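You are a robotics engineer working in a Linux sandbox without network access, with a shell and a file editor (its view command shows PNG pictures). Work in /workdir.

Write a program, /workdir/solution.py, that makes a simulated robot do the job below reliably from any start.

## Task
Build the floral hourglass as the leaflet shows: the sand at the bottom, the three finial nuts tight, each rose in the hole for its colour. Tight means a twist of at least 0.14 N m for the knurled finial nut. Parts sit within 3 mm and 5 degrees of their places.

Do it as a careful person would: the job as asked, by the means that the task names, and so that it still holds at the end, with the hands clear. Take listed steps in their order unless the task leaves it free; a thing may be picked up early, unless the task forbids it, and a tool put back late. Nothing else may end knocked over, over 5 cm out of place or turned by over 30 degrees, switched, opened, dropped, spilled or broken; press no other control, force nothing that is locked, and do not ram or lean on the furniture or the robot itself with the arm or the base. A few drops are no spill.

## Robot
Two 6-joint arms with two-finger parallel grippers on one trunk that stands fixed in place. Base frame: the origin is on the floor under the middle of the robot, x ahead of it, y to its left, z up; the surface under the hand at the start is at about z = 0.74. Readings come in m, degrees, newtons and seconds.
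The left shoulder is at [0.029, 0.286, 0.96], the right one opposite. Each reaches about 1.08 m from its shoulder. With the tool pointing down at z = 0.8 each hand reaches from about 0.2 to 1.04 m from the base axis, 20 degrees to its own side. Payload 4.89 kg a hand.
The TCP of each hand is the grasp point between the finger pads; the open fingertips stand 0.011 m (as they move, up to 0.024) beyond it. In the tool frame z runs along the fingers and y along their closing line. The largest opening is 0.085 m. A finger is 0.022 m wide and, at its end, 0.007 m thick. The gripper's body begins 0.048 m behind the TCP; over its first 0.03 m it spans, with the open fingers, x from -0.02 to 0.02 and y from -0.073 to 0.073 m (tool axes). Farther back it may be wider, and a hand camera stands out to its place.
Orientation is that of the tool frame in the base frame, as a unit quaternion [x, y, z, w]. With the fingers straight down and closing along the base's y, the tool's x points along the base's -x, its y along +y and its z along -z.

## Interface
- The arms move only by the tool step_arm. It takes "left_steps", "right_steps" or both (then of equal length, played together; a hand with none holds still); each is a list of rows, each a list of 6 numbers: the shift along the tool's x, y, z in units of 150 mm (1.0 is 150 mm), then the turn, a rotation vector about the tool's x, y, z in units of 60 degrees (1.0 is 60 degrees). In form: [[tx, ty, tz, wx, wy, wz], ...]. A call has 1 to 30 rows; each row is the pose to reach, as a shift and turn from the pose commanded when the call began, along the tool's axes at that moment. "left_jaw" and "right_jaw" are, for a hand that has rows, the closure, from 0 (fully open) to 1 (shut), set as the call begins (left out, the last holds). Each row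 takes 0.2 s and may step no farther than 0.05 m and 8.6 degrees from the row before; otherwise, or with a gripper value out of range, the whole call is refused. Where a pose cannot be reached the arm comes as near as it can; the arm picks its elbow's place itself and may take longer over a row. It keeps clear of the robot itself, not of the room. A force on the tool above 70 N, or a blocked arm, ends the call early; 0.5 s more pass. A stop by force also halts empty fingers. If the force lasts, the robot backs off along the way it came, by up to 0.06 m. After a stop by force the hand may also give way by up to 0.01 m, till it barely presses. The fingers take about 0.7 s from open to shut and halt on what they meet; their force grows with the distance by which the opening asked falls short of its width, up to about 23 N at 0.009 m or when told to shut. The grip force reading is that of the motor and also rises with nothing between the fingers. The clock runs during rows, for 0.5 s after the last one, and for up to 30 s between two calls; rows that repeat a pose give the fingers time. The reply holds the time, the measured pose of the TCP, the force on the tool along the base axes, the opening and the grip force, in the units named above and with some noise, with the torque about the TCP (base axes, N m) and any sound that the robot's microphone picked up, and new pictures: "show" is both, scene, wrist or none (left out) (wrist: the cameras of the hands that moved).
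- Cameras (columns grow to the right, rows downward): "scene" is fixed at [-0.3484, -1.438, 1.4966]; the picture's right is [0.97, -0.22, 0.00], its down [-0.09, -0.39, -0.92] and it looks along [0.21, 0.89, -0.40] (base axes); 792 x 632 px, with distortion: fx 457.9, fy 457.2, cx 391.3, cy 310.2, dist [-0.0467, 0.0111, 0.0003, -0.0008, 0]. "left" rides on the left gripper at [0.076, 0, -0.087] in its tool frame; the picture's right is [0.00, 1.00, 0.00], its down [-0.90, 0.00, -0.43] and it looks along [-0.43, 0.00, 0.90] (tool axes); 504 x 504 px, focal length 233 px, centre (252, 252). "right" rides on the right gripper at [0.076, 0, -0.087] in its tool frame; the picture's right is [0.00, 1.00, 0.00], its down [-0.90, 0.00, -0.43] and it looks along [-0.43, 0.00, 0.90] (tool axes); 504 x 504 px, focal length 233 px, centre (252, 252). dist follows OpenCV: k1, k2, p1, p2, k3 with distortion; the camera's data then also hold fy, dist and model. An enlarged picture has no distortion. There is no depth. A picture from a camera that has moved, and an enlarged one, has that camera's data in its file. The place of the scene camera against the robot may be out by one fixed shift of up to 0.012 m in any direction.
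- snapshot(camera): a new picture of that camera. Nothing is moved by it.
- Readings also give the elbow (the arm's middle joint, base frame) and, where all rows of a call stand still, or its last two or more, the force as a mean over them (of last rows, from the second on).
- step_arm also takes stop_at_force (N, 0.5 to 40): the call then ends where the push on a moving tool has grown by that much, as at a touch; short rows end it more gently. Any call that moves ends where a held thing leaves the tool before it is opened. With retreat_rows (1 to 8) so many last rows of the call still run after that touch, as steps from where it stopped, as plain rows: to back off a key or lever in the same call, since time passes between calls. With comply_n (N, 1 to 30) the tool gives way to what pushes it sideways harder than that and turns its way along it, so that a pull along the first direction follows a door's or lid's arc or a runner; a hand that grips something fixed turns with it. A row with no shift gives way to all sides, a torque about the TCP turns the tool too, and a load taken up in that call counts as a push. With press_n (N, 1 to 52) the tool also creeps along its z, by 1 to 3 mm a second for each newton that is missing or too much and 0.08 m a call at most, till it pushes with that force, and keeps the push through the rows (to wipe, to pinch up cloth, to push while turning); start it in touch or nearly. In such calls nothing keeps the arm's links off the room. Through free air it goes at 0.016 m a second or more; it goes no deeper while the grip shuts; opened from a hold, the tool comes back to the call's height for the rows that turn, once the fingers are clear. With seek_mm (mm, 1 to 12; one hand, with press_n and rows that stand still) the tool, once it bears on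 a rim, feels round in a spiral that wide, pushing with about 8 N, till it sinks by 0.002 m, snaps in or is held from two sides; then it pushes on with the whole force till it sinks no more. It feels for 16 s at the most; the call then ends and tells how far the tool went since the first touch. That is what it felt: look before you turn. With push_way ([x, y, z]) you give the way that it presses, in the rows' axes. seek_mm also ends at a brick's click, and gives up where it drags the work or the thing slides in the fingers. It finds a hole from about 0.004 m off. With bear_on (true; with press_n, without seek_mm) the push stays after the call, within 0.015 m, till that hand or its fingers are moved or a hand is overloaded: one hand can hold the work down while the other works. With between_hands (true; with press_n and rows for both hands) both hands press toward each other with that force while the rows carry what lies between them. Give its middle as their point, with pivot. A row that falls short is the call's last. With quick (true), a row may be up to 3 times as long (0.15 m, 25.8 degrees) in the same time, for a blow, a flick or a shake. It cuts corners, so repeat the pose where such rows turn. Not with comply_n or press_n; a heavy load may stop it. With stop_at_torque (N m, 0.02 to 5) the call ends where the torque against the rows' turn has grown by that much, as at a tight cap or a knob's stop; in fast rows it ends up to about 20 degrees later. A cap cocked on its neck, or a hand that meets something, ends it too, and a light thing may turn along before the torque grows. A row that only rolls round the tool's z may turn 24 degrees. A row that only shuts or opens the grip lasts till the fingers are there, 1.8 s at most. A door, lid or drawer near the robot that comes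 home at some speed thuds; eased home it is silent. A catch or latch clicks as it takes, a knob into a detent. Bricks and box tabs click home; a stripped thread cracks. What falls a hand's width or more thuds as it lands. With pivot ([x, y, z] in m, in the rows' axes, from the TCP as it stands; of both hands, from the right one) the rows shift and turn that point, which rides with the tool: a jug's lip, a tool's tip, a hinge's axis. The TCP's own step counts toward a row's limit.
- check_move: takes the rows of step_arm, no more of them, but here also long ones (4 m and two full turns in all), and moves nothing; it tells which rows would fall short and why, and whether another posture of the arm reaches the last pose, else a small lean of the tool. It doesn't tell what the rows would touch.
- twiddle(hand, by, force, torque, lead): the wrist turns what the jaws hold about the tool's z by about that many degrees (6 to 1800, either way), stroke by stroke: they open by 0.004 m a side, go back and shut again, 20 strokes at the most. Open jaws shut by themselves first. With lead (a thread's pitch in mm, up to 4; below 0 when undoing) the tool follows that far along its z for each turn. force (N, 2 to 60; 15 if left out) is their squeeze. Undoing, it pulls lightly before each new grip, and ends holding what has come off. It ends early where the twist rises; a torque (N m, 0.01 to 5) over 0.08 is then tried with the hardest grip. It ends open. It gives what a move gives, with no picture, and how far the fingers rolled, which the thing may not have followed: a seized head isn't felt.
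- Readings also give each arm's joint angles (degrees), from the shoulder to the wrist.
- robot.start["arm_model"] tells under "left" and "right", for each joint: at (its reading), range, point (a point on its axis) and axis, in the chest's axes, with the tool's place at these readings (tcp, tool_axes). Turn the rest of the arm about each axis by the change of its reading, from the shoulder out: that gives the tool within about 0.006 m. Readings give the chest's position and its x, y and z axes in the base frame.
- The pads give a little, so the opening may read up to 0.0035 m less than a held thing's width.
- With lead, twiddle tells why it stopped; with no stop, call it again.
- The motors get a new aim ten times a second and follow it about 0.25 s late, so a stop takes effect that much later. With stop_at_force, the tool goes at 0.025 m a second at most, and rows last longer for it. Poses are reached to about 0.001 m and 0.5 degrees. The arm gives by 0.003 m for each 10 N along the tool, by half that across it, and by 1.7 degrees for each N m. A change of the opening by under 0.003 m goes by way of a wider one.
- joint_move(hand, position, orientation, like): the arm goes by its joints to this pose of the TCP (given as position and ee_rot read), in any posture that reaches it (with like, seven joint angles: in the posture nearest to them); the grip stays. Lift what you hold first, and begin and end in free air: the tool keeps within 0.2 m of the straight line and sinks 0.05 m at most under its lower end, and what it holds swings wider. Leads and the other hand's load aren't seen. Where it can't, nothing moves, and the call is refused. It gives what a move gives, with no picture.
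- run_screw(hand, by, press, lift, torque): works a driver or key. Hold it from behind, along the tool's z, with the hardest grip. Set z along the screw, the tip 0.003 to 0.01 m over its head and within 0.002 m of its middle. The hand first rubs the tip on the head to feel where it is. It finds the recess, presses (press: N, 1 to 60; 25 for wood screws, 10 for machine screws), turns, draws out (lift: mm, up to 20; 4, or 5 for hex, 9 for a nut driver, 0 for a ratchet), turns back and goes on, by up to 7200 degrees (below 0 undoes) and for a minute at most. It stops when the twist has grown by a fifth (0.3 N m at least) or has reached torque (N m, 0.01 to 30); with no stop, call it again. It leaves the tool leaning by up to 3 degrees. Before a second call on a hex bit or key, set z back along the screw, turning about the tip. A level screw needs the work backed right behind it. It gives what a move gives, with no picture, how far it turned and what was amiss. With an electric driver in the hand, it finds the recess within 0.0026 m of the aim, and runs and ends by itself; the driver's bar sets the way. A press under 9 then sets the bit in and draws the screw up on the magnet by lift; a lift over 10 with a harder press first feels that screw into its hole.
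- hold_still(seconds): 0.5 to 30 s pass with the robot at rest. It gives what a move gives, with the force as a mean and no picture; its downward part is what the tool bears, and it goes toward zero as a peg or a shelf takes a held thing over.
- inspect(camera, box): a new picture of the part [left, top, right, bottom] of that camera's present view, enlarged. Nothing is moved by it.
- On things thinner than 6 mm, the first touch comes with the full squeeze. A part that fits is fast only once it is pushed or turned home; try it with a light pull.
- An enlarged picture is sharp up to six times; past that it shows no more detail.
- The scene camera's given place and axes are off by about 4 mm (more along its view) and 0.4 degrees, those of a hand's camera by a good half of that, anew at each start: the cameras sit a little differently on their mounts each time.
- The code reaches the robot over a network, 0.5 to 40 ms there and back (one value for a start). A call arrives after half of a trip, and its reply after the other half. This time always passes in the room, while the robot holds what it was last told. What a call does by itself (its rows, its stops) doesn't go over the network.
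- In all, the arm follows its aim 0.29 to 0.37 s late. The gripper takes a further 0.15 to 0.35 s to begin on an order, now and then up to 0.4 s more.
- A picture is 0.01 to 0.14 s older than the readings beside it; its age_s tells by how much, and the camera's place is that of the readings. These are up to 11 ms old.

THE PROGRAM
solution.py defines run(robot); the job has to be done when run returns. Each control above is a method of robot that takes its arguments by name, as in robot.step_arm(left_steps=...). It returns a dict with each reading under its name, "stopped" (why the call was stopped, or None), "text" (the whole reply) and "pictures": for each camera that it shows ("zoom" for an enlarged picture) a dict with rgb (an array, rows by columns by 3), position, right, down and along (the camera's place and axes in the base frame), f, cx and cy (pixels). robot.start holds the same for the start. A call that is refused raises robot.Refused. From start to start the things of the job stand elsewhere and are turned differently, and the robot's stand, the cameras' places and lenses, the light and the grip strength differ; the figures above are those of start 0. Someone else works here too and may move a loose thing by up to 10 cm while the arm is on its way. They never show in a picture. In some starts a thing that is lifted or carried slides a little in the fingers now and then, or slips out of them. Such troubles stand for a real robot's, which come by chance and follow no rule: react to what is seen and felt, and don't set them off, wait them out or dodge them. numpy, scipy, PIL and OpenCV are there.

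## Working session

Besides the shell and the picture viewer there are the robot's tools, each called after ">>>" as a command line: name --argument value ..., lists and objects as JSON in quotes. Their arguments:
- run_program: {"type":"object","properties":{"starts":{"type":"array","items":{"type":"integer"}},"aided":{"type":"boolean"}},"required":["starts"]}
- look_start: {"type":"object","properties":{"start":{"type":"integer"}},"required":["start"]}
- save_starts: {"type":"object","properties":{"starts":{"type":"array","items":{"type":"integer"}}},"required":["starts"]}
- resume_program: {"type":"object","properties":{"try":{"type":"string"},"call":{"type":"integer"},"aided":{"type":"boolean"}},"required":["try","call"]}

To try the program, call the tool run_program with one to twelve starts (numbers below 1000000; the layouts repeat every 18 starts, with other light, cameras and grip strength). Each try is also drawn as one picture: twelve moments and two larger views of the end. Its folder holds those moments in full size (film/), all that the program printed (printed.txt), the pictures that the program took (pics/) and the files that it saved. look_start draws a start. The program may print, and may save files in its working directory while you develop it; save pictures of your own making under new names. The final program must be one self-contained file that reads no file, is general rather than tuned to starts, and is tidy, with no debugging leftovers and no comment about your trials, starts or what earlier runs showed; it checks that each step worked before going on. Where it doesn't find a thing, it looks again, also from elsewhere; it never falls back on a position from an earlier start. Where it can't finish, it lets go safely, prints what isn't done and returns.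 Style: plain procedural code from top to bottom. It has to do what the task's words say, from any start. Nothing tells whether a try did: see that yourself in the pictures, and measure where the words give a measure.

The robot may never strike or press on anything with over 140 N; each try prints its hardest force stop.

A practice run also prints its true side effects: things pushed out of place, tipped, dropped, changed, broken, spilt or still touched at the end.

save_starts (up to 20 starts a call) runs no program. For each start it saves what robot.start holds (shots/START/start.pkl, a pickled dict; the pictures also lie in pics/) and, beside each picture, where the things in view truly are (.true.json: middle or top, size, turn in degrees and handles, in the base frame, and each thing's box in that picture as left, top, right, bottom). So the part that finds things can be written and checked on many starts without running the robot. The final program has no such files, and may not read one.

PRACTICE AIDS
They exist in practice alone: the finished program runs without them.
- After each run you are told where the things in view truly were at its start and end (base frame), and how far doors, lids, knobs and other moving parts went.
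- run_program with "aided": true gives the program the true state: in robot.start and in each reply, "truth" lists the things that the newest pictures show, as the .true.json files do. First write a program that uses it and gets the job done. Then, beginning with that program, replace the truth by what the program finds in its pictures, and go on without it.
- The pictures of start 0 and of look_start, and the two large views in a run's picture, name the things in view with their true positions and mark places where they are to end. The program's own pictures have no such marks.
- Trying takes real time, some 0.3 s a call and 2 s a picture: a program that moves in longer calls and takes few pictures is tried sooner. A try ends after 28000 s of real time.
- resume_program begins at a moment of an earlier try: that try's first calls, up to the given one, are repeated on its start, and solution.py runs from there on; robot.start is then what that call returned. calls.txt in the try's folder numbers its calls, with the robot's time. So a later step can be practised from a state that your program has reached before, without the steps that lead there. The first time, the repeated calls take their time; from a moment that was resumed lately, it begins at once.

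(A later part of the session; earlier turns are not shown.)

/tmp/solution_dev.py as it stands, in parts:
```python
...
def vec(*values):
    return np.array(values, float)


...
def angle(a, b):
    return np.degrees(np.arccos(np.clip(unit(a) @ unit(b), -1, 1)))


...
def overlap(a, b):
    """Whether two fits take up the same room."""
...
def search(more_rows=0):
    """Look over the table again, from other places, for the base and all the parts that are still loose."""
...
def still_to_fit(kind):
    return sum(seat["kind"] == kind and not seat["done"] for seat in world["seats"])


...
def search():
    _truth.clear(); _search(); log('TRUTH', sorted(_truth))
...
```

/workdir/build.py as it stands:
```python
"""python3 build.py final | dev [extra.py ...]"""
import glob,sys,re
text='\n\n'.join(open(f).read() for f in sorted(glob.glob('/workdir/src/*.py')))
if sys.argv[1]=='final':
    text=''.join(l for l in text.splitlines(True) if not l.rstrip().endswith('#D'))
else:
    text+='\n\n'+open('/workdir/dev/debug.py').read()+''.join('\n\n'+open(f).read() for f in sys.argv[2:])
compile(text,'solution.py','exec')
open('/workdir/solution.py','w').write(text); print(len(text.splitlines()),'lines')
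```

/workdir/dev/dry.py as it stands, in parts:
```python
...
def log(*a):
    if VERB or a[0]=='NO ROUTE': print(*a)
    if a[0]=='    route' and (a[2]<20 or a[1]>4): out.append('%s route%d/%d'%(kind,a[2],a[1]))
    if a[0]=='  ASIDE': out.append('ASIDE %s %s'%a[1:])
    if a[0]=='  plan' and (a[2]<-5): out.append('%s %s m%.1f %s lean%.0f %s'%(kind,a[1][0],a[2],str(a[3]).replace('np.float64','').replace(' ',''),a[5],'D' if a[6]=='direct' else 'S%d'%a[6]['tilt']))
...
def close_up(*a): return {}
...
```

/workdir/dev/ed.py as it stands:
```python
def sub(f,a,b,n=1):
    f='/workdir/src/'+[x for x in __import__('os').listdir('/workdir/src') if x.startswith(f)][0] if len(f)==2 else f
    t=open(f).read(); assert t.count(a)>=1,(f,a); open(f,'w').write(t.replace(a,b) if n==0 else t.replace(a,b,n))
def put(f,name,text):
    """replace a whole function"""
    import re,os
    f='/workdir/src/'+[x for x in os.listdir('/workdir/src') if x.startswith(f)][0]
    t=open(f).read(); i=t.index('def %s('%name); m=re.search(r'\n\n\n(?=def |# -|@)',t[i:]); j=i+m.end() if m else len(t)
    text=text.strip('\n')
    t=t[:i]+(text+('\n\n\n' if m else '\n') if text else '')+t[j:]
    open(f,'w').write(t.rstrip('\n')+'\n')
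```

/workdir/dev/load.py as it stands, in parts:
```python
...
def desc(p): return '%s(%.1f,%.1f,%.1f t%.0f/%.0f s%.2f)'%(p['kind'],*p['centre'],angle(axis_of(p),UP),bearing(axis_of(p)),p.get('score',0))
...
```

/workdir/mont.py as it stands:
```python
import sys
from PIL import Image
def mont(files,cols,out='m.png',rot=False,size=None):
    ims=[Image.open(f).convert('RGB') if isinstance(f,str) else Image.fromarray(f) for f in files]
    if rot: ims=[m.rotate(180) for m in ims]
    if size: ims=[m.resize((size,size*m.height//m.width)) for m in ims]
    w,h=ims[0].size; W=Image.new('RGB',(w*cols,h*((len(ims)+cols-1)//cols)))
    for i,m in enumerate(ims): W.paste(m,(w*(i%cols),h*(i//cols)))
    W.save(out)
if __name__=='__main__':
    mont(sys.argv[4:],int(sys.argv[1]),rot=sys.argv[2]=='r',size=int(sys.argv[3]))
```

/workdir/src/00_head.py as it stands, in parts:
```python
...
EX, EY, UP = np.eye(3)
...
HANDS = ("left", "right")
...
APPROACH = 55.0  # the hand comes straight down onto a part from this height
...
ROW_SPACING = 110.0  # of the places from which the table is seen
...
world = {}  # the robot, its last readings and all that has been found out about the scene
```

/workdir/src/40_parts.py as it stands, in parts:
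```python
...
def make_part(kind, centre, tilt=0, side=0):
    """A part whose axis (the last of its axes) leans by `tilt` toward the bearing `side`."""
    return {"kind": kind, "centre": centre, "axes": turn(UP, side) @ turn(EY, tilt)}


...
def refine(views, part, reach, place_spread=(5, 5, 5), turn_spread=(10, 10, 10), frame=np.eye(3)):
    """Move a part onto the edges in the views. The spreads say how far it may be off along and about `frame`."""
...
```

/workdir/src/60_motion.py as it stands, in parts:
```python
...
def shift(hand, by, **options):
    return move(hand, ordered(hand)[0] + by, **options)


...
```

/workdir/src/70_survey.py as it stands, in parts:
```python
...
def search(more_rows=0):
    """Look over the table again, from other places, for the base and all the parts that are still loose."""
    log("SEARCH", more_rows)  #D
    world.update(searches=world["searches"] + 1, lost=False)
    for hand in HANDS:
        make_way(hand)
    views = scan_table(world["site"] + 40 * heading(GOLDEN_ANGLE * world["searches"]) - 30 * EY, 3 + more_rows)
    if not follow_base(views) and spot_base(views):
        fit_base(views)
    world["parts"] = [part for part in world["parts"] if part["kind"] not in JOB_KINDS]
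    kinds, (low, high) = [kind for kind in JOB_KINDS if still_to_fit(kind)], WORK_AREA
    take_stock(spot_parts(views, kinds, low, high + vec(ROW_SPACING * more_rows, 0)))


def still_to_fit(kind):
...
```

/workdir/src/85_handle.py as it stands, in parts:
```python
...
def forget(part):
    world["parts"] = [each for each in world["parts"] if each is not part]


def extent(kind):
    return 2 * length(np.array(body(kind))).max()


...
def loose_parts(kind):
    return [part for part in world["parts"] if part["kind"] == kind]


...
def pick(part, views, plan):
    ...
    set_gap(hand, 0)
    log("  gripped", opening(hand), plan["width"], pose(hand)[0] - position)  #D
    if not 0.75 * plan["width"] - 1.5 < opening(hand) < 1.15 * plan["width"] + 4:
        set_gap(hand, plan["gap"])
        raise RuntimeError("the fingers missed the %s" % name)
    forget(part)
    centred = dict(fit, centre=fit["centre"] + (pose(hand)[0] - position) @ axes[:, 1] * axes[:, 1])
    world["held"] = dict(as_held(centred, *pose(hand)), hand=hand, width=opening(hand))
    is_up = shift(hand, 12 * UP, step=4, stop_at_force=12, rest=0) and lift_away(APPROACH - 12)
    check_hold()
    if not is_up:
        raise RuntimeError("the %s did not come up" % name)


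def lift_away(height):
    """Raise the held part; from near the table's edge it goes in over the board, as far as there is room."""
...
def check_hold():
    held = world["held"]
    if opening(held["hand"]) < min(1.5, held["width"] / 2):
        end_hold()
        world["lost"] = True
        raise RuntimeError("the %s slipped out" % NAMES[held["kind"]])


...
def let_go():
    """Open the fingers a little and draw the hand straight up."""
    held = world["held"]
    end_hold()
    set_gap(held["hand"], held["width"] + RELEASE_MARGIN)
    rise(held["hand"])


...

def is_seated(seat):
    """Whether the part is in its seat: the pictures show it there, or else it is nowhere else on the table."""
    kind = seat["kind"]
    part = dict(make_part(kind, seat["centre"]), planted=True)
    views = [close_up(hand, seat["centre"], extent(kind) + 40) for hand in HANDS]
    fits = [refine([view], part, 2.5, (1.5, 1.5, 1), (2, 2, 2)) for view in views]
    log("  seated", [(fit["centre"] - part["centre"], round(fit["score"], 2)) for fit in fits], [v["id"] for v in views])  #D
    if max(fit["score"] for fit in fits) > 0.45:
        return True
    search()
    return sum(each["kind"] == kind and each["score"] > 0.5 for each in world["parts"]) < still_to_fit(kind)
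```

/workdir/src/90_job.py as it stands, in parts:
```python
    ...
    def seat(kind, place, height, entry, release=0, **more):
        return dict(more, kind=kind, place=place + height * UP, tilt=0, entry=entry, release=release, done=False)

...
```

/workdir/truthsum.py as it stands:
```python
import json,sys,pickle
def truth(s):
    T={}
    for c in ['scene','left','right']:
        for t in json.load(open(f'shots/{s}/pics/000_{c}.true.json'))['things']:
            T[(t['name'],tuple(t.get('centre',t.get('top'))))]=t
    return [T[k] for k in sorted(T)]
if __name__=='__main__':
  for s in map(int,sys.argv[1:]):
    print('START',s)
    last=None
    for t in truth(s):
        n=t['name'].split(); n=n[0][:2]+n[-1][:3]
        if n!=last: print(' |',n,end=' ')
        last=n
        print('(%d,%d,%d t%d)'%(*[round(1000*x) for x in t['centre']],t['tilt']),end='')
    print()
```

```bash
cd /workdir && cat src/50_body* src/60_motion* src/80_plan*
```

```text
# ---------------------------------------------------------------- the robot's body and free room

def fingertip(gap):
    """How far the fingertips stand beyond the TCP at that opening."""
    return np.sqrt(60 ** 2 - (gap / 2 - 5) ** 2) - 36


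@functools.lru_cache
def gripper_boxes(gap):
    """Low and high corners of boxes round the gripper, in the tool frame; fingers and palm come first."""
    g, tip = gap / 2, fingertip(gap)
    knuckle = 63 + 0.3 * g
    halves = [(11, g, g + 7, tip - 7, tip), (11, g, g + 13, tip - 38, tip - 7), (14, g, g + 30, tip - 50, tip - 38),
              (18, g, knuckle - 6, -48, tip - 50), (21, 0, knuckle, -92, -48)]
    boxes = [(-x, min(s * y0, s * y1), z0, x, max(s * y0, s * y1), z1) for x, y0, y1, z0, z1 in halves for s in (1, -1)]
    boxes += [(-41, -41, -150, 41, 41, -82), (-58, -21, -124, -29, 21, -80),
              (59, -26, -130, 102, 26, -78), (30, -22, -130, 63, 22, -108)]
    boxes = np.array(boxes, float)
    return boxes[:, :3], boxes[:, 3:]


def load_boxes(held):
    """Low and high corners of boxes round the slices of a held part."""
    place, radius = np.array(body(held["kind"])).T
    at = np.linspace(place[0], place[-1], 7)
    profile = zip(at, ndimage.maximum_filter1d(np.interp(np.linspace(at[0], at[-1], 25), place, radius), 5)[::4])
    points = rings(list(profile), held["centre"], axis_of(held), 24).reshape(7, 24, 3)
    slices = np.hstack([points[:-1], points[1:]])
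    return slices.min(1), slices.max(1)


def posture(hand, position, axes, slack=0):
    """The wrist's roll angle and spheres along the arm for a tool pose, or None if it is out of easy reach."""
    shoulder = world["shoulder"][hand]
    offset = -WRIST_OFFSET * np.sign(shoulder[1])
    wrist = position - WRIST_TO_TCP * axes[:, 2]
    out = length((wrist - shoulder)[:2])
    if out < 1.4 * WRIST_OFFSET - slack:
        return None
    ahead = heading(bearing(wrist - shoulder) - np.degrees(np.arcsin(offset / out)))
    aside = vec(-ahead[1], ahead[0], 0)
    link = cross(axes[:, 2], aside)
    if length(link) < 0.45 - slack / 200:
        return None
    link = unit(link)
    knuckle = wrist - WRIST_LINK * link
    forearm_end = knuckle - offset * aside
    span = forearm_end - shoulder
    if not 190 - slack < length(span) < UPPER_ARM + FOREARM - 18 + slack or span @ ahead < 40 - slack:
        return None
    rise = np.arccos((UPPER_ARM ** 2 + span @ span - FOREARM ** 2) / (2 * UPPER_ARM * length(span)))
    elbow = shoulder + UPPER_ARM * turn_by(-rise * aside) @ unit(span)
    roll = np.degrees(np.arctan2(link @ axes[:, 1], -link @ axes[:, 0]))
    centres = np.vstack([wrist + np.outer([70, 30, -20], axes[:, 2]), np.linspace(wrist, knuckle - 15 * link, 3)[1:],
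                         np.linspace(knuckle, forearm_end, 3)[1:], np.linspace(forearm_end, elbow, 8)[1:]])
    if min(centres[:, 1].min() - SIDE_LIMITS[0], SIDE_LIMITS[1] - centres[:, 1].max()) < ARM_RADIUS - slack:
        return None
    if (np.abs(centres[:5]) < TRUNK_ROOM - slack).all(1).any():
        return None
    return roll, spheres(centres, ARM_RADIUS)


def spheres(centres, radius):
    return np.column_stack([centres, np.broadcast_to(radius, len(centres))])


def arm_spheres(hand, position, axes, berth):
    """Spheres round an arm and its gripper, with the berth the other arm should give them."""
    local = vec([0, 45, -5], [0, -45, -5], [0, 45, -60], [0, -45, -60], [-20, 0, -110], [70, 0, -105], [0, 0, -40])
    arm = posture(hand, position, axes, slack=12)
    found = [spheres(position + local @ axes.T, 40)] + ([arm[1]] if arm else [])
    return np.vstack(found) + vec(0, 0, 0, berth)


def distance_to_boxes(low, high, local, radii, most=30):
    """The least distance, up to `most`, between some boxes and some spheres (their centres as three rows)."""
    near = np.maximum(low.min(0)[:, None] - local, local - high.max(0)[:, None]).max(0) - radii < most
    local, radii = np.float32(local[:, near]), radii[near]
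    middle, half = np.float32([high + low, high - low]).transpose(0, 2, 1)[..., None] / 2
    outside = [np.abs(local[k] - middle[k]) - half[k] for k in range(3)]
    inside = np.minimum(np.maximum(np.maximum(outside[0], outside[1]), outside[2]), 0)
    distance = np.sqrt(sum(np.maximum(each, 0) ** 2 for each in outside)) + inside
    return (distance.min(0) - radii).min(initial=most)


def is_dead_end(hand, position, axes):
    """Whether the arm has fallen short near this pose."""
    return any(length(position - p) < 35 and np.trace(axes.T @ r) > 2.75 for p, r in world["dead_ends"][hand])


def clearance(hand, position, axes, gap, cloud, load=None, slack=0):
    """The least distance (30 at most) from gripper, load and arm to a cloud of spheres and to the ground.

    The ground is known so well that it counts as 3 mm farther off.
    """
    arm = posture(hand, position, axes, slack)
    if arm is None or abs(arm[0]) > ROLL_LIMIT + slack or is_dead_end(hand, position, axes):
        return -99.0
    low, high = gripper_boxes(gap)
    if load is not None:
        low, high = np.vstack([low, load[0]]), np.vstack([high, load[1]])
    corners = position + (low[:, None] + CUBE * (high - low)[:, None]).reshape(-1, 3) @ axes.T
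    if corners[:, 1].max() > SIDE_LIMITS[1] + 5 + slack:
        return -99.0
    lowest = arm[1][:, 2].min() - ARM_RADIUS
    least = min(30, (corners[:, 2] - ground(corners)).min() + 3, lowest - world["base"][2])
    least = distance_to_boxes(low, high, axes.T @ (cloud.T[:3] - position[:, None]), cloud[:, 3], least)
    tall = cloud[cloud[:, 2] + cloud[:, 3] > lowest - least]
    return (cdist(arm[1][:, :3], tall[:, :3]).min(0) - tall[:, 3] - ARM_RADIUS).min(initial=least)


def obstacles(hand, without=None, other_arm=None):
    """Spheres over all that a hand must keep clear of; the other arm is at its post unless it is given."""
    things = [part_spheres(part) for part in world["parts"] + fitted() if part is not without]
    if other_arm is None:
        other_arm = arm_spheres(other(hand), *watch_post(other(hand)), 25)
    return np.asfortranarray(np.vstack(things + [world["fixed"], base_spheres(), other_arm]))


def in_sight(eye, point, cloud, width):
    """Whether a beam of that width gets from the eye to near the point."""
    way = unit(eye - point)
    along = (cloud[:, :3] - point) @ way
    aside = length(cloud[:, :3] - point - np.outer(along, way)) - cloud[:, 3]
    return not ((along > 30) & (along < length(eye - point)) & (aside < width / 2)).any()
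# ---------------------------------------------------------------- moving and looking

def call(control, **arguments):
    """Use one of the robot's controls and keep its readings."""
    world["reply"] = getattr(world["robot"], control)(**arguments)
    trace(control, arguments)  #D
    return world["reply"]


def pose(hand):
    return tool_pose(world["reply"], hand)


def ordered(hand):
    """The pose that a hand was last sent to, from which the rows of its next call count."""
    return world["orders"][hand][:2]


def take_reading(hand):
    """Reckon a hand's ordered pose from its reading, after a call that ended of its own accord."""
    world["orders"][hand] = *pose(hand), 1


def opening(hand):
    return 1000 * world["reply"][hand + "_finger_gap"]


def wrist_roll(hand):
    """The angle of the last joint, counted about the tool's z."""
    return world["reply"][hand + "_joint angles"][-1] * (-1 if hand == "left" else 1)


def other(hand):
    return HANDS[1 - HANDS.index(hand)]


def tool_axes(side, lean=0):
    """Fingers down with the camera toward the bearing `side`; the wrist then leans that way."""
    return turn(UP, side) @ turn(EY, lean) @ np.diag([1.0, -1, -1])


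def between(hand, start, end, step=47.0, step_angle=8.2):
    """Poses from one pose to another, with the wrist rolling the way that stays within its range."""
    tilt = cv2.Rodrigues(swing(start[1][:, 2], end[1][:, 2]))[0][:, 0]
    rest = (turn_by(tilt) @ start[1]).T @ end[1]
    roll = bearing(rest[:, 0])
    first, last = posture(hand, *start, 12), posture(hand, *end, 12)
    if first and last:
        roll += 360 * round((last[0] - first[0] - roll) / 360)
    count = int(max(length(end[0] - start[0]) / step, np.hypot(np.degrees(length(tilt)), roll) / step_angle)) + 1
    return [(start[0] + t * (end[0] - start[0]), turn_by(t * tilt) @ start[1] @ turn(UP, t * roll))
            for t in np.arange(1, count + 1) / count]


def step_row(way, rotation):
    """A shift and a turn in the units of step_arm."""
    return np.r_[way / 150, np.degrees(Rotation.from_matrix(rotation).as_rotvec()) / 60].tolist()


def play(paths, rest=2, gaps=None, **options):
    """Run each hand along its list of poses and let it come to rest; True unless the robot stopped it."""
    count = max(len(path) for path in paths.values()) + rest
    origin = {hand: ordered(hand) for hand in paths}
    for hand, gap in (gaps or {}).items():
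        options[hand + "_jaw"] = float(np.clip(1 - gap / OPEN, 0, 1))
    for first in range(0, count, 30):
        for hand, path in paths.items():
            position, axes = origin[hand]
            poses = (path + [path[-1]] * (count - len(path)))[first:first + 30]
            options[hand + "_steps"] = [step_row((p - position) @ axes, axes.T @ r) for p, r in poses]
            origin[hand] = poses[-1]
        reply = call("step_arm", **options)
        fell_short = "out of reach" in reply["text"]
        stopped = reply["stopped"] or fell_short
        if stopped:
            break
    for hand, (position, axes) in origin.items():
        error, readings = pose(hand)[0] - position, world["orders"][hand][2]
        log("      e", error, readings)  #D
        if stopped or length(error) > 6 or max(map(angle, pose(hand)[1].T, axes.T)) > (1.5 if rest else 6):
            take_reading(hand)
        elif rest and length(position - ordered(hand)[0]) + len(paths[hand]) > 1.9:
            world["orders"][hand] = position + error / (readings + 1), axes, min(readings + 1, 4)
        else:
            world["orders"][hand] = position, axes, readings
        if fell_short and len(paths) == 1:
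            world["dead_ends"][hand].append(pose(hand))
            raise RuntimeError("the %s arm does not get there" % hand)
    return not stopped


def move(hand, position, axes=None, step=47.0, gap=None, **options):
    """Go straight to a pose."""
    start = ordered(hand)
    path = between(hand, start, (position, start[1] if axes is None else axes), step)
    return play({hand: path}, gaps=None if gap is None else {hand: gap}, **options)


def shift(hand, by, **options):
    return move(hand, ordered(hand)[0] + by, **options)


def set_gap(hand, gap):
    shift(hand, np.zeros(3), gap=gap, rest=0)


def settle(hand, position, axes, within=0.7):
    """The tool stops a little differently each time: come down onto a pose until it reads close to it."""
    move(hand, position, axes, step=14, rest=1)
    for _ in range(4):
        if length((pose(hand)[0] - position)[:2]) < within:
            break
        play({hand: [(position + 10 * UP, axes)] * 2 + [(position, axes)]}, rest=1)


def picture(hand, box=None):
    """A view from a hand's camera, whole or of a part enlarged."""
    robot = world["robot"]
    if box is None:
        taken = robot.snapshot(camera=hand)["pictures"][hand]
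    else:
        taken = robot.inspect(camera=hand, box=[int(x) for x in box])["pictures"]["zoom"]
    return make_view(taken, hand, world["reply"])


def close_up(hand, point, size):
    """An enlarged view that shows `size` mm round a point."""
    position, axes = pose(hand)
    x, y, depth = CAMERA_AXES @ ((point - position) @ axes - CAMERA_AT)
    scale = FOCAL / max(depth, 1)
    half = np.clip(round(scale * size / 2), 42, 252)
    u, v = np.clip(np.round(252 + scale * vec(x, y)), half, 504 - half)
    return picture(hand, [u - half, v - half, u + half, v + half])


def viewpoint(target, side, distance, slant, lean=0):
    """The tool pose that puts the camera at a distance from the target, `slant` from straight above it."""
    axes = tool_axes(side, lean)
    eye = target + distance * turn(UP, side) @ turn(EY, slant) @ UP
    return eye - axes @ CAMERA_AT, axes


def roll(hand, degrees, **options):
    """Turn the tool about its own axis only."""
    position, axes = ordered(hand)
    count = int(abs(degrees) / 23.5) + 1
    return play({hand: [(position, axes @ turn(UP, degrees * (k + 1) / count)) for k in range(count)]}, **options)


def within_reach(hand, position, axes):
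    """The pose, drawn level toward the shoulder as far as the arm needs."""
    back = unit((world["shoulder"][hand] - position) * vec(1, 1, 0))
    for by in range(0, 400, 10):
        if posture(hand, position + by * back, axes):
            return position + by * back, axes
    return position, axes


def travel(hand, position, axes, held=None, gap=None):
    """Take a hand, with what it holds, round all obstacles to a pose; the fingers move once it is in the clear."""
    cloud = obstacles(hand, other_arm=arm_spheres(other(hand), *ordered(other(hand)), 5))
    stops = plan_route(hand, (position, axes), cloud, round(max(opening(hand), gap or 0)), held and load_boxes(held))
    legs = [between(hand, a, b) + [b] if length(a[0] - b[0]) > 0.1 or not np.allclose(a[1], b[1]) else []
            for a, b in zip([ordered(hand)] + stops, stops)]
    climbs_first = gap is not None and gap > opening(hand) + 3 and legs[0]
    if climbs_first and not play({hand: legs.pop(0)[:-1]}, rest=0) \
            or not play({hand: sum(legs, []) or stops[-1:]}, rest=1, gaps=gap and {hand: gap}):
        raise RuntimeError("the %s arm was stopped on its way: %s" % (hand, world["reply"]["stopped"]))


def park(hand):
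    post = watch_post(hand)
    if length(pose(hand)[0] - post[0]) > 8:
        travel(hand, *post, gap=OPEN)


def make_way(hand):
    """Send the other hand to its post, and this one first if it is in the way."""
    try:
        park(other(hand))
    except RuntimeError:
        park(hand)
        park(other(hand))


def lower(hand, position, axes, touch_heights, force):
    """Feel straight down to a pose, slowly where a touch is likely; True if nothing was met."""
    path, height = [], ordered(hand)[0][2] - position[2]
    while height > 0 or not path:
        height = max(height - (1.5 if min(abs(height - 2 - h) for h in touch_heights) < 5.5 else 5), 0)
        path.append((position + height * UP, axes))
    return play({hand: path}, stop_at_force=force)


def push_felt(hand):
    """The mean force on a tool at rest."""
    return np.array(call("hold_still", seconds=0.5)[hand + "_mean force"])


def move_both(poses):
    """Take both hands to poses high over the table."""
    if not play({hand: between(hand, ordered(hand), within_reach(hand, *to)) for hand, to in zip(HANDS, poses)}):
        raise RuntimeError("an arm met something high over the table")
# ---------------------------------------------------------------- planning

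def carried(held, position, axes):
    """Where a part held in the tool frame is, for a tool pose."""
    return dict(held, centre=position + axes @ held["centre"], axes=axes @ held["axes"])


def as_held(part, position, axes):
    """A part in the frame of a tool pose; one that fits either way up gets its nearer end as its top."""
    held = dict(part, centre=(part["centre"] - position) @ axes, axes=axes.T @ part["axes"])
    if part["kind"] in REVERSIBLE and axis_of(held)[2] > 0:
        held["axes"] = held["axes"] @ turn(EY, 180)
    return held


def delivery(held, target, side):
    """The tool pose, with the camera toward `side`, that brings a held part to a target."""
    axes = tool_axes(side)
    if held["kind"] == "plate":
        error = bearing(axes @ held["axes"][:, 0]) - bearing(world["base_axes"][:, 0])
        axes = turn(UP, -wrap(3 * error) / 3) @ axes
    axis = axes @ axis_of(held)
    axes = swing(axis, axis_of(make_part(None, None, target["tilt"], bearing(axis)))) @ axes
    return target["centre"] - axes @ held["centre"], axes


def room_merit(room):
    """Zero for plenty of room, falling steeply where it gets tight."""
    return min(2 * (room - 4.5), (room - 12) / 10, 0) if room > -2 else -99


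def plan_delivery(hand, held, target, cloud, to_beat=-15):
    """The best side from which to bring a held part to a target: (merit, side), or (-99, None)."""
    if target.get("on_rod"):
        cloud = np.asfortranarray(cloud[length((cloud[:, :3] - target["centre"])[:, :2]) > 1])
    highest = max(target["entry"] + 60, 165 - from_base(target["centre"])[2] if "kind" in target else 0)
    heights = np.append(target["release"] + vec(0, 8, 20, 40), np.linspace(target["entry"] + 40, highest, 3))
    wanted, slack = (-ROLL_LIMIT, 60) if target.get("kind") == "nut" else (wrist_roll(hand), 400)
    best = (-99, None)
    for side in bearing(world["base_axes"][:, 0]) + np.arange(0, 360, 15):
        position, axes = delivery(held, target, side)
        cost = (angle(axes[:, 2], -UP) / 45) ** 2
        if -cost <= to_beat:
            break
        arm = posture(hand, position, axes)
        cost += abs(arm[0] - wanted) / slack if arm else 99
        room = 12
        for height in heights:
            if room_merit(room) - cost > to_beat:
                room = min(room, clearance(hand, position + height * UP, axes, held["width"] + RELEASE_MARGIN, cloud))
        if room > 1 and room_merit(room) - cost > to_beat:
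            best = to_beat, _ = room_merit(room) - cost, side
    return best


def rests(hand, part, cloud):
    """Targets at a free spot of the board, where a part can be put down to be taken anew."""
    low, high = world["board"] + vec([60], [-60])
    sign = 1 if hand == "left" else -1
    spots = on_site(grid(np.arange(low[0], high[0], 15), np.arange(low[1], high[1], 15), -BASE_THICK))
    spots = spots[(sign * from_base(spots)[..., 1] > -20) & (ground(spots) < world["base"][2] - 1)]
    low_things = cloud[cloud[:, 2] < world["base"][2] + ROD_TOP]
    room = cKDTree(low_things[:, :2]).query(spots[:, :2])[0]
    from_tower = length((spots - world["base"])[:, :2])
    reach = length((spots - world["shoulder"][hand])[:, :2])
    spot = spots[np.argmax(np.minimum(room, 60) + 0.25 * np.minimum(from_tower, 220) - 0.04 * np.abs(reach - 520))]
    tilts = dict(PUT_DOWN_COSTS.get(part["kind"], {0: 0}))
    if "hand" in part:
        tilts[angle(axis_of(part), -UP)] = 20
    return [{"centre": spot - hull_points(make_part(part["kind"], np.zeros(3), tilt))[:, 2].min() * UP, "tilt": tilt,
             "entry": 0, "release": 0 if part["kind"] in ("glass", "sleeve") else 3, "cost": cost + 6}
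            for tilt, cost in tilts.items()]


def holds(hand, part):
    """All ways to hold a part, the handiest first: (cost, key for what is alike in the hand, position, axes, width)."""
    kind, tilt = part["kind"], angle(axis_of(part), UP)
    frame = make_part(kind, None, tilt, bearing(axis_of(part)) if 3 < tilt < 177 else 0)["axes"]
    foreign = 3 * ramp(from_base(part["centre"])[1] * (-1 if hand == "left" else 1), -40, 150)
    ways = [(1.5 * ramp(slant, 20, 0) * (kind in ROSES), slant, frame @ tool_axes(side, slant), GRIPS[kind])
            for side in range(0, 360, 15) for slant in range(-176, 177, 8)]
    if 40 < tilt < 130:
        sides = np.outer((1, -1), [90] if kind == "sleeve" else range(36, 145, 18)).ravel()
        ways += [(5, (side, lean), tool_axes(bearing(axis_of(part)) + side, lean), LENGTHWISE_GRIPS.get(kind, ()))
                 for side in sides for lean in range(-48, 49, 8)]
    found = []
    for cost, key, axes, grips in ways:
        lean = angle(axes[:, 2], -UP)
        if lean > 62 or abs(axes[2, 1]) > 0.5:
            continue
        arm = posture(hand, part["centre"] - 15 * axes[:, 2], axes)
        if arm is None or abs(arm[0]) > ROLL_LIMIT:
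            continue
        cost += foreign + 1.5 * (lean / 45) ** 2 + 4 * abs(axes[2, 1]) + abs(arm[0] - wrist_roll(hand)) / 400
        cost += sum(3 * ramp(np.trace(axes.T @ failed), 2.3, 2.9) for failed in part.get("failed", ()))
        for k, (place, depth, width) in enumerate(grips):
            for offset in (0, 3.5, -3.5, 7, -7) if lean > 15 or 15 < tilt < 165 else (0,):
                position = part["centre"] + place * frame[:, 2] - axes @ vec(offset, 0, fingertip(width) - depth)
                found.append((cost + 0.8 * k + 0.25 * abs(offset), (key, k, offset), position, axes, width))
    return sorted(found, key=lambda hold: hold[0])


def plan_hold(hand, held, targets, cloud, to_beat):
    """Where a part held like this had best go, its seat or a rest: (merit, target)."""
    own = part_spheres(held)
    best = (-99, None)
    if distance_to_boxes(*gripper_boxes(held["width"] + 6), own.T[:3], own[:, 3]) < 1.5:
        return best
    slant = angle(axis_of(held), -UP)
    by_its_top = held["width"] > 10 and (vec(0, 0, 12) - held["centre"]) @ axis_of(held) > -10
    fits_so = by_its_top and abs(axis_of(held)[1]) < 0.5 and slant < STEEPEST_HOLD.get(held["kind"], 56) + 3
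    for target in targets:
        cost = target.get("cost", 0)
        if -cost > to_beat and abs(slant - target["tilt"]) < 75 and (fits_so or "kind" not in target):
            merit = plan_delivery(hand, held, target, cloud, to_beat + cost)[0] - cost
            if merit > to_beat:
                best = to_beat, _ = merit, target
    return best


def plan_pick(part, seats):
    """The best way to pick a part up, with the seat or the rest it can then be brought to, or None."""
    best, to_beat = None, -36
    nearer = nearer_hand(part["centre"])
    for hand in (nearer, other(nearer)) if abs(from_base(part["centre"])[1]) < 150 else (nearer,):
        cloud = obstacles(hand, part)
        targets, onward = seats + rests(hand, part, cloud), {}
        for cost, key, position, axes, width in holds(hand, part):
            for margin, dearer in ((16, 0), (10, 1)):
                room = 12
                for height, gap in [(height, width + margin) for height in (0, 12, 30, APPROACH)] + [(0, width)]:
                    if onward.get(key, [0])[0] + room_merit(room) - cost - dearer > to_beat:
                        room = min(room, clearance(hand, position + height * UP, axes, gap, cloud))
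                merit = room_merit(room) - cost - dearer
                if merit > to_beat and key not in onward:
                    held = dict(as_held(part, position, axes), width=width)
                    onward[key] = plan_hold(hand, held, targets, cloud, to_beat + cost)
                if merit > to_beat and merit + onward[key][0] > to_beat:
                    to_beat = merit + onward[key][0] + 0.3
                    best = {"hand": hand, "position": position, "axes": axes, "width": width, "gap": width + margin,
                            "room": room, "target": onward[key][1]}
                    best.update(merit=to_beat - 0.3, why=(key, float(round(room, 1)), float(round(cost, 1)), float(round(onward[key][0], 1))))  #D
    return best


def way_up(hand, position, axes, height):
    """Two stops: straight up from a pose as far as the arm reaches, then on to a height."""
    lifts = np.linspace(max(height - position[2], 0), 0, 16)
    lift = next((each for each in lifts if posture(hand, position + each * UP, axes)), 0)
    straight = position + lift * UP, axes
    return [straight, straight if lift == lifts[0] else within_reach(hand, position + lifts[0] * UP, axes)]


def plan_route(hand, goal, cloud, gap, load):
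    """Stops on the way to a goal: straight up, across as low as is clear, and straight down."""
    start = ordered(hand)
    low, high = sorted((start[0][2], goal[0][2]))
    home = on_site(vec(-50, 240 if hand == "left" else -240, 0)), tool_axes(180)
    heights = np.r_[np.arange(low, high, 30), high + vec(0, 20, 40, 65, 90, 120, 170, 230)]
    detours = [], [(start[0], goal[1])], [(goal[0], start[1])], [home]
    for berth, vias, height in itertools.product((20, 10, 5), detours, heights):
        stops = [within_reach(hand, vec(*position[:2], height), axes) for position, axes in vias]
        stops = way_up(hand, *start, height) + stops + way_up(hand, *goal, height)[::-1]
        on_the_way = (each for leg in zip(stops, stops[1:]) for each in between(hand, *leg, berth + 5, 6))
        slack = 5 if berth > 5 else 12
        if all(clearance(hand, *each, gap, cloud, load, slack) >= berth for each in itertools.chain(stops, on_the_way)):
            log("    route", len(stops), berth, height - high)  #D
            return stops + [goal]
    log("NO ROUTE", start[0], goal[0], [clearance(hand, *e, gap, cloud, load, 5) for e in (start, goal)], start[1][:, 2], goal[1][:, 2])  #D
    raise RuntimeError("no clear way for the %s arm" % hand)
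```

```bash
cd /workdir && ls runs | tail -30; grep -h "Trying again" runs/0{20,21,22,24}_*/printed.txt | sort | uniq -c | sort -rn; grep -l "did not come up" runs/*/printed.txt; cat dev/sum.py; cat dev/debug.py
```

```text
020_start65
020_start66
020_start68
020_start69
020_start70
020_start71
021_start0
021_start1
021_start2
021_start3
021_start4
021_start5
021_start6
021_start7
022_start10
022_start13
022_start17
022_start3
022_start8
022_start9
023_start10
024_start73
024_start75
024_start76
024_start77
024_start78
024_start79
024_start81
024_start82
024_start85
      2 Trying again: the nut slipped out
      2 Trying again: the nut is not where it was
      2 Trying again: the nut has turned in the fingers
      2 Trying again: the cream rose slipped out
      1 Trying again: there is no room to put the sleeve as it is held
      1 Trying again: there is no room to put the pink rose as it is held
      1 Trying again: there is no room to put the cream rose as it is held
      1 Trying again: the right arm was stopped on its way: stopped in row 6 (right hand): the held thing left the tool; the commanded pose is now the measured one
      1 Trying again: the right arm was stopped on its way: stopped in row 12 (right hand): the held thing left the tool; the commanded pose is now the measured one
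      1 Trying again: the right arm does not get there
      1 Trying again: the pink rose slipped out
      1 Trying again: the fingers met something above the nut
      1 Trying again: the cream rose is not where it was
      1 Trying again: the cream rose did not come up
runs/024_start85/printed.txt
"""one line per step"""
import sys,re
import numpy as np
num=lambda s:[float(x) for x in re.findall(r'-?\d+\.?\d*',re.sub(r'float\d+','',s))]
for r in sys.argv[1:]:
    print('==',r); out=''; F=(0,0)
    for l in open(f'/workdir/runs/{r}/log.txt'):
        w=l.split()
        if len(w)<2: continue
        k=w[1]; rest=l.split(k,1)[1]
        if k=='STEP':
            if out: print(out,'F%.0f@%d'%F if F[0]>5 else '')
            out='%4.0f %s'%(float(w[0]),w[2][:5]); F=(0,0)
        elif not out: continue
        elif k=='.':
            f=num(rest.split(' F ')[1].split(']')[0]); F=max(F,(np.hypot(*f[:2]),int(w[2])))
        elif k=='look': m=re.findall(r't(\d+)/\S+ s(\S+)\)',rest)[1]; out+=' [t%s %s'%(m[0],m[1][1:])
        elif k=='plan': out+=' %s%.0f%s]'%(w[2][0],float(w[3]),'' if 'direct' in l else 'S')
        elif k=='held':
            n=num(rest.split('])]')[0]); n=n[:len(n)//2]; out+=' h'+('(%.0f,%.0f,%.0f|%.0f)'%tuple(n[:4]) if max(map(abs,n[:3]))>2 or n[3]>6 else '')+''.join('%d'%min(9,10*x) for x in n[4:])
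        elif k=='slide': n=num(rest); out+=' .' if w[2]=='True' else ' F%.0f'%n[0]
        elif k=='push': n=num(rest); out+=('(%.0f,%.0f)'%(n[0],n[1]) if np.hypot(n[0],n[1])>1.5 else '')
        elif k=='seated': n=num(rest); out+=' s%d%d'%(10*n[3],10*n[7])
        elif k=='thread': out+=' th%s'%w[2]
        elif k=='stroke': out+='/%.0f'%float(w[2])
        elif k=='twiddle': out+=' tw%.1f:%s%s'%(float(w[2]),w[3][:-2],'!' if 'asked' in l else '' if 'None' in l else '?'+rest[-40:].strip())
        elif k=='follow': n=num(rest); out+=' b%d'%(10*n[3])+('(%g,%g,%.1f)'%tuple(n[:3]) if np.hypot(n[0],n[1])+abs(n[2])*1.8>0.7 else '')
        elif k=='DROP': out+=' DROP'+w[3]
        elif k=='SETBACK' and 'slipped' in l or k=='SEARCH': out+=' '+k[:3]
        elif k in('SETBACK','SEARCH','ASIDE','GIVEUP','NO','Traceback'): out+=' '+k[:4]+':'+rest.strip()[-22:]
        if len(out)>420: out=out[:420]
    print(out,'F%.0f@%d'%F,'end',l[:20])
import pickle, time
np.set_printoptions(precision=1, suppress=True, linewidth=250)
_log = open('log.txt', 'w')
_views = open('views.pkl', 'wb')
_n = {'view': 0, 'call': 0}
def log(*a):
    if a[0] == 'SETBACK': _n['set'] = _n.get('set', 0) + 1
    if a[0] == 'STEP': _n['set'] = 4; a += ('rss', __import__('resource').getrusage(0).ru_maxrss // 1024)
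    t = world['reply']['clock'] if 'reply' in world else 0
    print('%6.1f' % t, *[round(float(x), 2) if isinstance(x, (float, np.floating)) else x for x in a], file=_log, flush=True)
def trace(control, a):
    r = world['reply']; _n['call'] += 1
    if r['clock'] > CAP or _n.get('set', 0) > 9: raise TimeoutError('cap')
    for h in HANDS:
        if h + '_steps' in a or a.get('hand') == h:
            log('      .', _n['call'], h[0], len(a.get(h + '_steps', [])), {k: (round(v, 2) if isinstance(v, float) else v) for k, v in a.items() if 'steps' not in k and k != 'push_way'}, pose(h)[0], 'F', r[h + '_wrist_force'], 'Tz', r[h + '_wrist_torque'][2], 'gap', opening(h), 'j7', r[h + '_joint angles'][-1], r['stopped'] or '',
                *[(k, v) for k, v in r.items() if not k.startswith(('left', 'right', 'chest', 'clock', 'text', 'pictures', 'truth', 'stopped'))])
_make_view = make_view
def make_view(picture, hand, reply):
    v = _make_view(picture, hand, reply)
    _n['view'] += 1; _n['call'] += 1; v['id'] = _n['view']
    pic = dict(picture); pic['rgb'] = cv2.imencode('.png', np.asarray(picture['rgb']))[1]
    pickle.dump(('view', v['id'], pic, hand, {k: x for k, x in reply.items() if k.startswith(('left', 'right', 'clock'))}), _views); _views.flush()
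    log('      v', v['id'], hand[0])
    return v
def dump(tag):
    pickle.dump(('world', tag, {k: v for k, v in world.items() if k not in ('robot', 'reply', 'views')}, {k: x for k, x in world['reply'].items() if k.startswith(('left', 'right', 'clock'))}), _views); _views.flush()
def desc(p): return '%s(%.1f,%.1f,%.1f t%.0f/%.0f s%.2f)'%(p['kind'],*p['centre'],angle(axis_of(p),UP),bearing(axis_of(p)),p.get('score',0))

def choose(): pass
CAP = 2600
_run = run
def run(robot):
    import traceback
    try: _run(robot)
    except Exception:
        log(traceback.format_exc()); print(traceback.format_exc()[-400:])
    dump('end')
```

```bash
cd /workdir && cp -r src /tmp/src_before_seatfix && python3 - <<'E'
exec(open('dev/ed.py').read())
put('85','is_seated','''
def is_seated(seat):
    """Whether the part is in its seat: it is seen there from the side or from above, or else it is nowhere else."""
    kind = seat["kind"]
    part, spreads = dict(make_part(kind, seat["centre"]), planted=True), ((1.5, 1.5, 1), (2, 2, 2))
    views = [close_up(hand, seat["centre"], extent(kind) + 40) for hand in HANDS]
    fits = [refine([view], part, 2.5, *spreads) for view in views]
    log("  seated", [(fit["centre"] - part["centre"], round(fit["score"], 2)) for fit in fits], [v["id"] for v in views])  #D
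    if max(fit["score"] for fit in fits) > 0.45:
        return True
    overhead = sorted(search(), key=lambda view: angle(view["eye"] - seat["centre"], UP))[:6]
    rivals = [each for each in loose_parts(kind) if overlap(each, part)]
    log("  above", desc(refine(overhead, part, 2.5, *spreads)), [desc(each) for each in rivals])  #D
    if refine(overhead, part, 2.5, *spreads)["score"] > max([0.45] + [each["score"] - 0.05 for each in rivals]):
        for each in rivals:
            forget(each)
        return True
    return sum(each["score"] > 0.5 for each in loose_parts(kind)) < still_to_fit(kind)
''')
sub('70','''for the base and all the parts that are still loose."""''','''for the base and all the parts still loose; the views."""''')
sub('70','''high + vec(ROW_SPACING * more_rows, 0)))
''','''high + vec(ROW_SPACING * more_rows, 0)))
    return views
''')
sub('85','''    is_up = shift(hand, 12 * UP, step=4, stop_at_force=12, rest=0) and lift_away(APPROACH - 12)
    check_hold()
    if not is_up:
        raise RuntimeError("the %s did not come up" % name)
''','''    is_free = shift(hand, 12 * UP, step=4, stop_at_force=12, rest=0)
    is_up = is_free and lift_away(APPROACH - 12)
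    check_hold()
    if not is_free:
        world["lost"] = True
        let_go()
    if not is_up:
        raise RuntimeError("the %s did not come up" % name)
''')
E
python3 build.py dev; cat dev/load.py; cat dev/dry.py; grep -n "SEARCH\|seated\|STEP" runs/024_start85/log.txt | tail -20
```

```text
2056 lines
import glob,sys,pickle,time
sys.path.insert(0,'/workdir')
from mont import mont
import numpy as np
np.set_printoptions(precision=2,suppress=True,linewidth=200)
for _f in sorted(glob.glob('/workdir/src/*.py')):
    exec(compile(open(_f).read(),_f,'exec'))
def log(*a): print(*[round(float(x),2) if isinstance(x,(float,np.floating)) else x for x in a])
def reset():
    world['mount']={h:np.zeros(10) for h in HANDS}; world['cast']={h:vec(5,0,.2) for h in HANDS}
def old_view(h,p):
    M=np.array([p['right'],p['down'],p['along']]); c=np.array([[0,1,0],[-0.9028,0,-0.43],[-0.43,0,0.9028]])
    R=M.T@c; pos=np.array(p['position'])-R@[0.076,0,-0.087]
    o='left' if h=='right' else 'right'
    r={h+'_position':pos,h+'_ee_rot':Rotation.from_matrix(R).as_quat(),h+'_finger_gap':0.085,o+'_position':[0,0,3],o+'_ee_rot':[0,1,0,0],o+'_finger_gap':0.085}
    return make_view(p,h,r)
def read_run(path):
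    """views by id (lazily made) and world dumps"""
    V={};W=[]
    f=open(f'/workdir/runs/{path}/views.pkl','rb')
    while True:
        try: x=pickle.load(f)
        except Exception: break
        if x[0]=='view': V[x[1]]=x[2:]
        else: W.append(x[1:])
    return V,W
def mk(V,i):
    pic,h,r=V[i]; pic=dict(pic); pic['rgb']=cv2.imdecode(pic['rgb'],1); v=make_view(pic,h,r); v['id']=i; return v
def draw(v,parts,box=None,scale=1):
    im=cv2.resize(v['rgb'],None,fx=scale,fy=scale,interpolation=cv2.INTER_CUBIC)
    for p in parts:
        for pts,n,c in part_edges(v,p,60):
            for a in (project(v,pts)+.5)*scale-.5:
                x,y=np.int32(a.round()); im[y,x]=(0,255,255)
    return im
def crop(v,p,size=160):
    c=project(v,p['centre']); r=pixels_per_mm(v,p['centre'])*(length(hull_points(p)-p['centre']).max()+5); s=size/2/r
    g=(np.arange(size)-size/2)/s; im=sample(v['rgb'],np.dstack(np.meshgrid(g,g))+c).copy()
    for pts,n,_ in part_edges(v,p,60):
        for a in (project(v,pts)-c)*s+size/2:
            x,y=np.clip(np.int32(a.round()),0,size-1); im[y,x]=(0,255,255)
    return im
def desc(p): return '%s(%.1f,%.1f,%.1f t%.0f/%.0f s%.2f)'%(p['kind'],*p['centre'],angle(axis_of(p),UP),bearing(axis_of(p)),p.get('score',0))
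KIND={'sand glass':'glass','brass top cup':'cup','fluted pillar sleeve':'sleeve','large pearl bead':'bead','marble top plate':'plate','pink silk rose head':'pink','cream silk rose head':'cream','orange silk rose head':'orange','knurled finial nut':'nut'}
from truthsum import truth as _truth
STARTS=(0,1,2,4,5,7,8,9,10,11,13,16)
def setup(s):
    global log
    V,W=read_run(f'011_start{s}'); world.update(pickle.load(open('/workdir/dev/cal.pkl','rb'))[s]); world.update(parts=[],placed=[],fixed=np.zeros((0,4)))
    S=[mk(V,i) for i in range(3,21)]; l=log; log=lambda *a:0; find_board(S); log=l
    T=[(KIND[t['name']],np.array(t['centre'])*1000,t['tilt']) for t in _truth(s)]
    if s==10: T+=[('sleeve',vec(262,281,762),0),('bead',vec(276,238,748),0)]
    return V,S,T
"""kinematic dry run of the planner"""
exec(open('/workdir/dev/load.py').read())
import os
VERB=os.environ.get('V')
def log(*a):
    if VERB or a[0]=='NO ROUTE': print(*a)
    if a[0]=='    route' and (a[2]<20 or a[1]>4): out.append('%s route%d/%d'%(kind,a[2],a[1]))
    if a[0]=='  ASIDE': out.append('ASIDE %s %s'%a[1:])
    if a[0]=='  plan' and (a[2]<-5): out.append('%s %s m%.1f %s lean%.0f %s'%(kind,a[1][0],a[2],str(a[3]).replace('np.float64','').replace(' ',''),a[5],'D' if a[6]=='direct' else 'S%d'%a[6]['tilt']))
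def dump(*a): pass
ROWS=[0]
def setpose(h,p,R,gap=None):
    r=world['reply']; r[h+'_position']=(p-world['mount'][h][7:])/1000; r[h+'_ee_rot']=Rotation.from_matrix(R).as_quat()
    a=posture(h,p,R,12); r[h+'_joint angles']=[(a[0] if a else 0)*(-1 if h=='left' else 1)]; world['orders'][h]=(p,R,1)
    if gap is not None: r[h+'_finger_gap']=gap/1000
def play(paths,rest=2,gaps=None,**o):
    for h,p in paths.items(): setpose(h,*p[-1],(gaps or {}).get(h)); ROWS[0]+=len(p)+rest+2.5
    return True
def close_up(*a): return {}
held_view=lambda c:0; measure_held=lambda v:0
def look_closely(part):
    h=nearer_hand(part['centre']); make_way(h); near_views(h,part['centre'],extent(part['kind'])+50,part); part.setdefault('failed',[]); return part,[]
def pick(part,views,plan):
    h=plan['hand']; make_way(h); travel(h,plan['position']+APPROACH*UP,plan['axes'],gap=plan['gap'])
    forget(part); world['held']=dict(as_held(part,plan['position'],plan['axes']),hand=h,width=plan['width']); setpose(h,*pose(h),plan['width'])
for s in sys.argv[1:]:
    f=open(f'/workdir/runs/{s}/views.pkl','rb')
    while True:
        x=pickle.load(f)
        if x[0]=='world': break
    world.clear(); world.update(x[2]); ROWS[0]=0
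    world.update(reply={},orders={},seats=leaflet(),site=world['base'],site_axes=world['base_axes']); place_base(world['base'],world['base_axes'])
    for h in HANDS: setpose(h,*watch_post(h),85)
    t0=time.time(); out=[]
    for seat in world['seats']:
        kind=seat['kind']
        for k in range(4):
          try:
            target=fetch(seat); held=world['held']; h=held['hand']
            if target is seat: show_held(seat)
            side=hover(target,target['entry']+22)
            p,R=delivery(held,target,side); setpose(h,p+(target['release']+APPROACH)*UP,R,held['width']+8); del world['held']
            if target is seat: break
            world['parts'].append(carried(held,p,R)); del world['parts'][-1]['hand']
            if target['tilt']<20: world['parts'][-1]['axes']=np.eye(3)
          except RuntimeError as e: out.append('ERR %s %s'%(kind,e)); break
        seat['done']=True
    for h in HANDS: make_way(h)
    print('==',s,'cpu %.0f travel %.0f'%(time.time()-t0,ROWS[0]*.2),'; '.join(out),flush=True)
1059: 608.0 SEARCH 0
1250: 760.7   seated [(array([ 0.1,  0.9, -0.1]), 0.9), (array([-0.4,  0. ,  0.4]), 0.73)] [198, 199]
1251: 760.7 STEP nut [656.1 -11.8 896.9] rss 371
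1365: 895.4   seated [(array([ 0.2,  0.2, -0.5]), 0.87), (array([-0.6,  0.1,  0.3]), 0.73)] [208, 209]
1366: 895.4 STEP nut [656.1 -88.  896.9] rss 371
1482:1028.1   seated [(array([ 0.2,  0.4, -0.4]), 0.91), (array([-0.4, -0.3,  0.4]), 0.73)] [217, 218]
1483:1028.1 STEP pink [695.6  55.8 776.9] rss 371
1551:1073.4   seated [(array([ 0.5, -0.2,  0.5]), 0.85), (array([-0.4,  0.3,  0.4]), 0.82)] [227, 228]
1552:1073.4 STEP cream [647.7  35.5 776.9] rss 371
1626:1125.0   seated [(array([0.7, 0.2, 0.2]), 0.77), (array([-0. ,  0.4,  0.9]), 0.81)] [237, 238]
1627:1125.0 STEP cream [ 697.  -154.1  776.9] rss 371
1701:1173.3   seated [(array([ 0.3, -0.4,  0.5]), 0.14), (array([-0.1,  0.4,  0.8]), 0.43)] [247, 248]
1702:1173.3 SEARCH 0
1798:1224.3 SEARCH 0
1960:1325.3   seated [(array([-0.2, -0.5,  0.3]), 0.14), (array([-0.2,  0.7,  0.8]), 0.42)] [299, 300]
1961:1325.3 SEARCH 0
2023:1345.8 STEP pink [ 650.1 -134.2  776.9] rss 371
2095:1395.7   seated [(array([ 0.4, -0.3,  0.4]), 0.88), (array([-0.4, -0.5,  0.7]), 0.85)] [327, 328]
2096:1395.7 STEP orange [679.5 -49.  912.4] rss 371
2158:1436.8   seated [(array([-0.1,  0.2,  0. ]), 0.84), (array([-0.2, -0.9,  0.7]), 0.8)] [337, 338]
```

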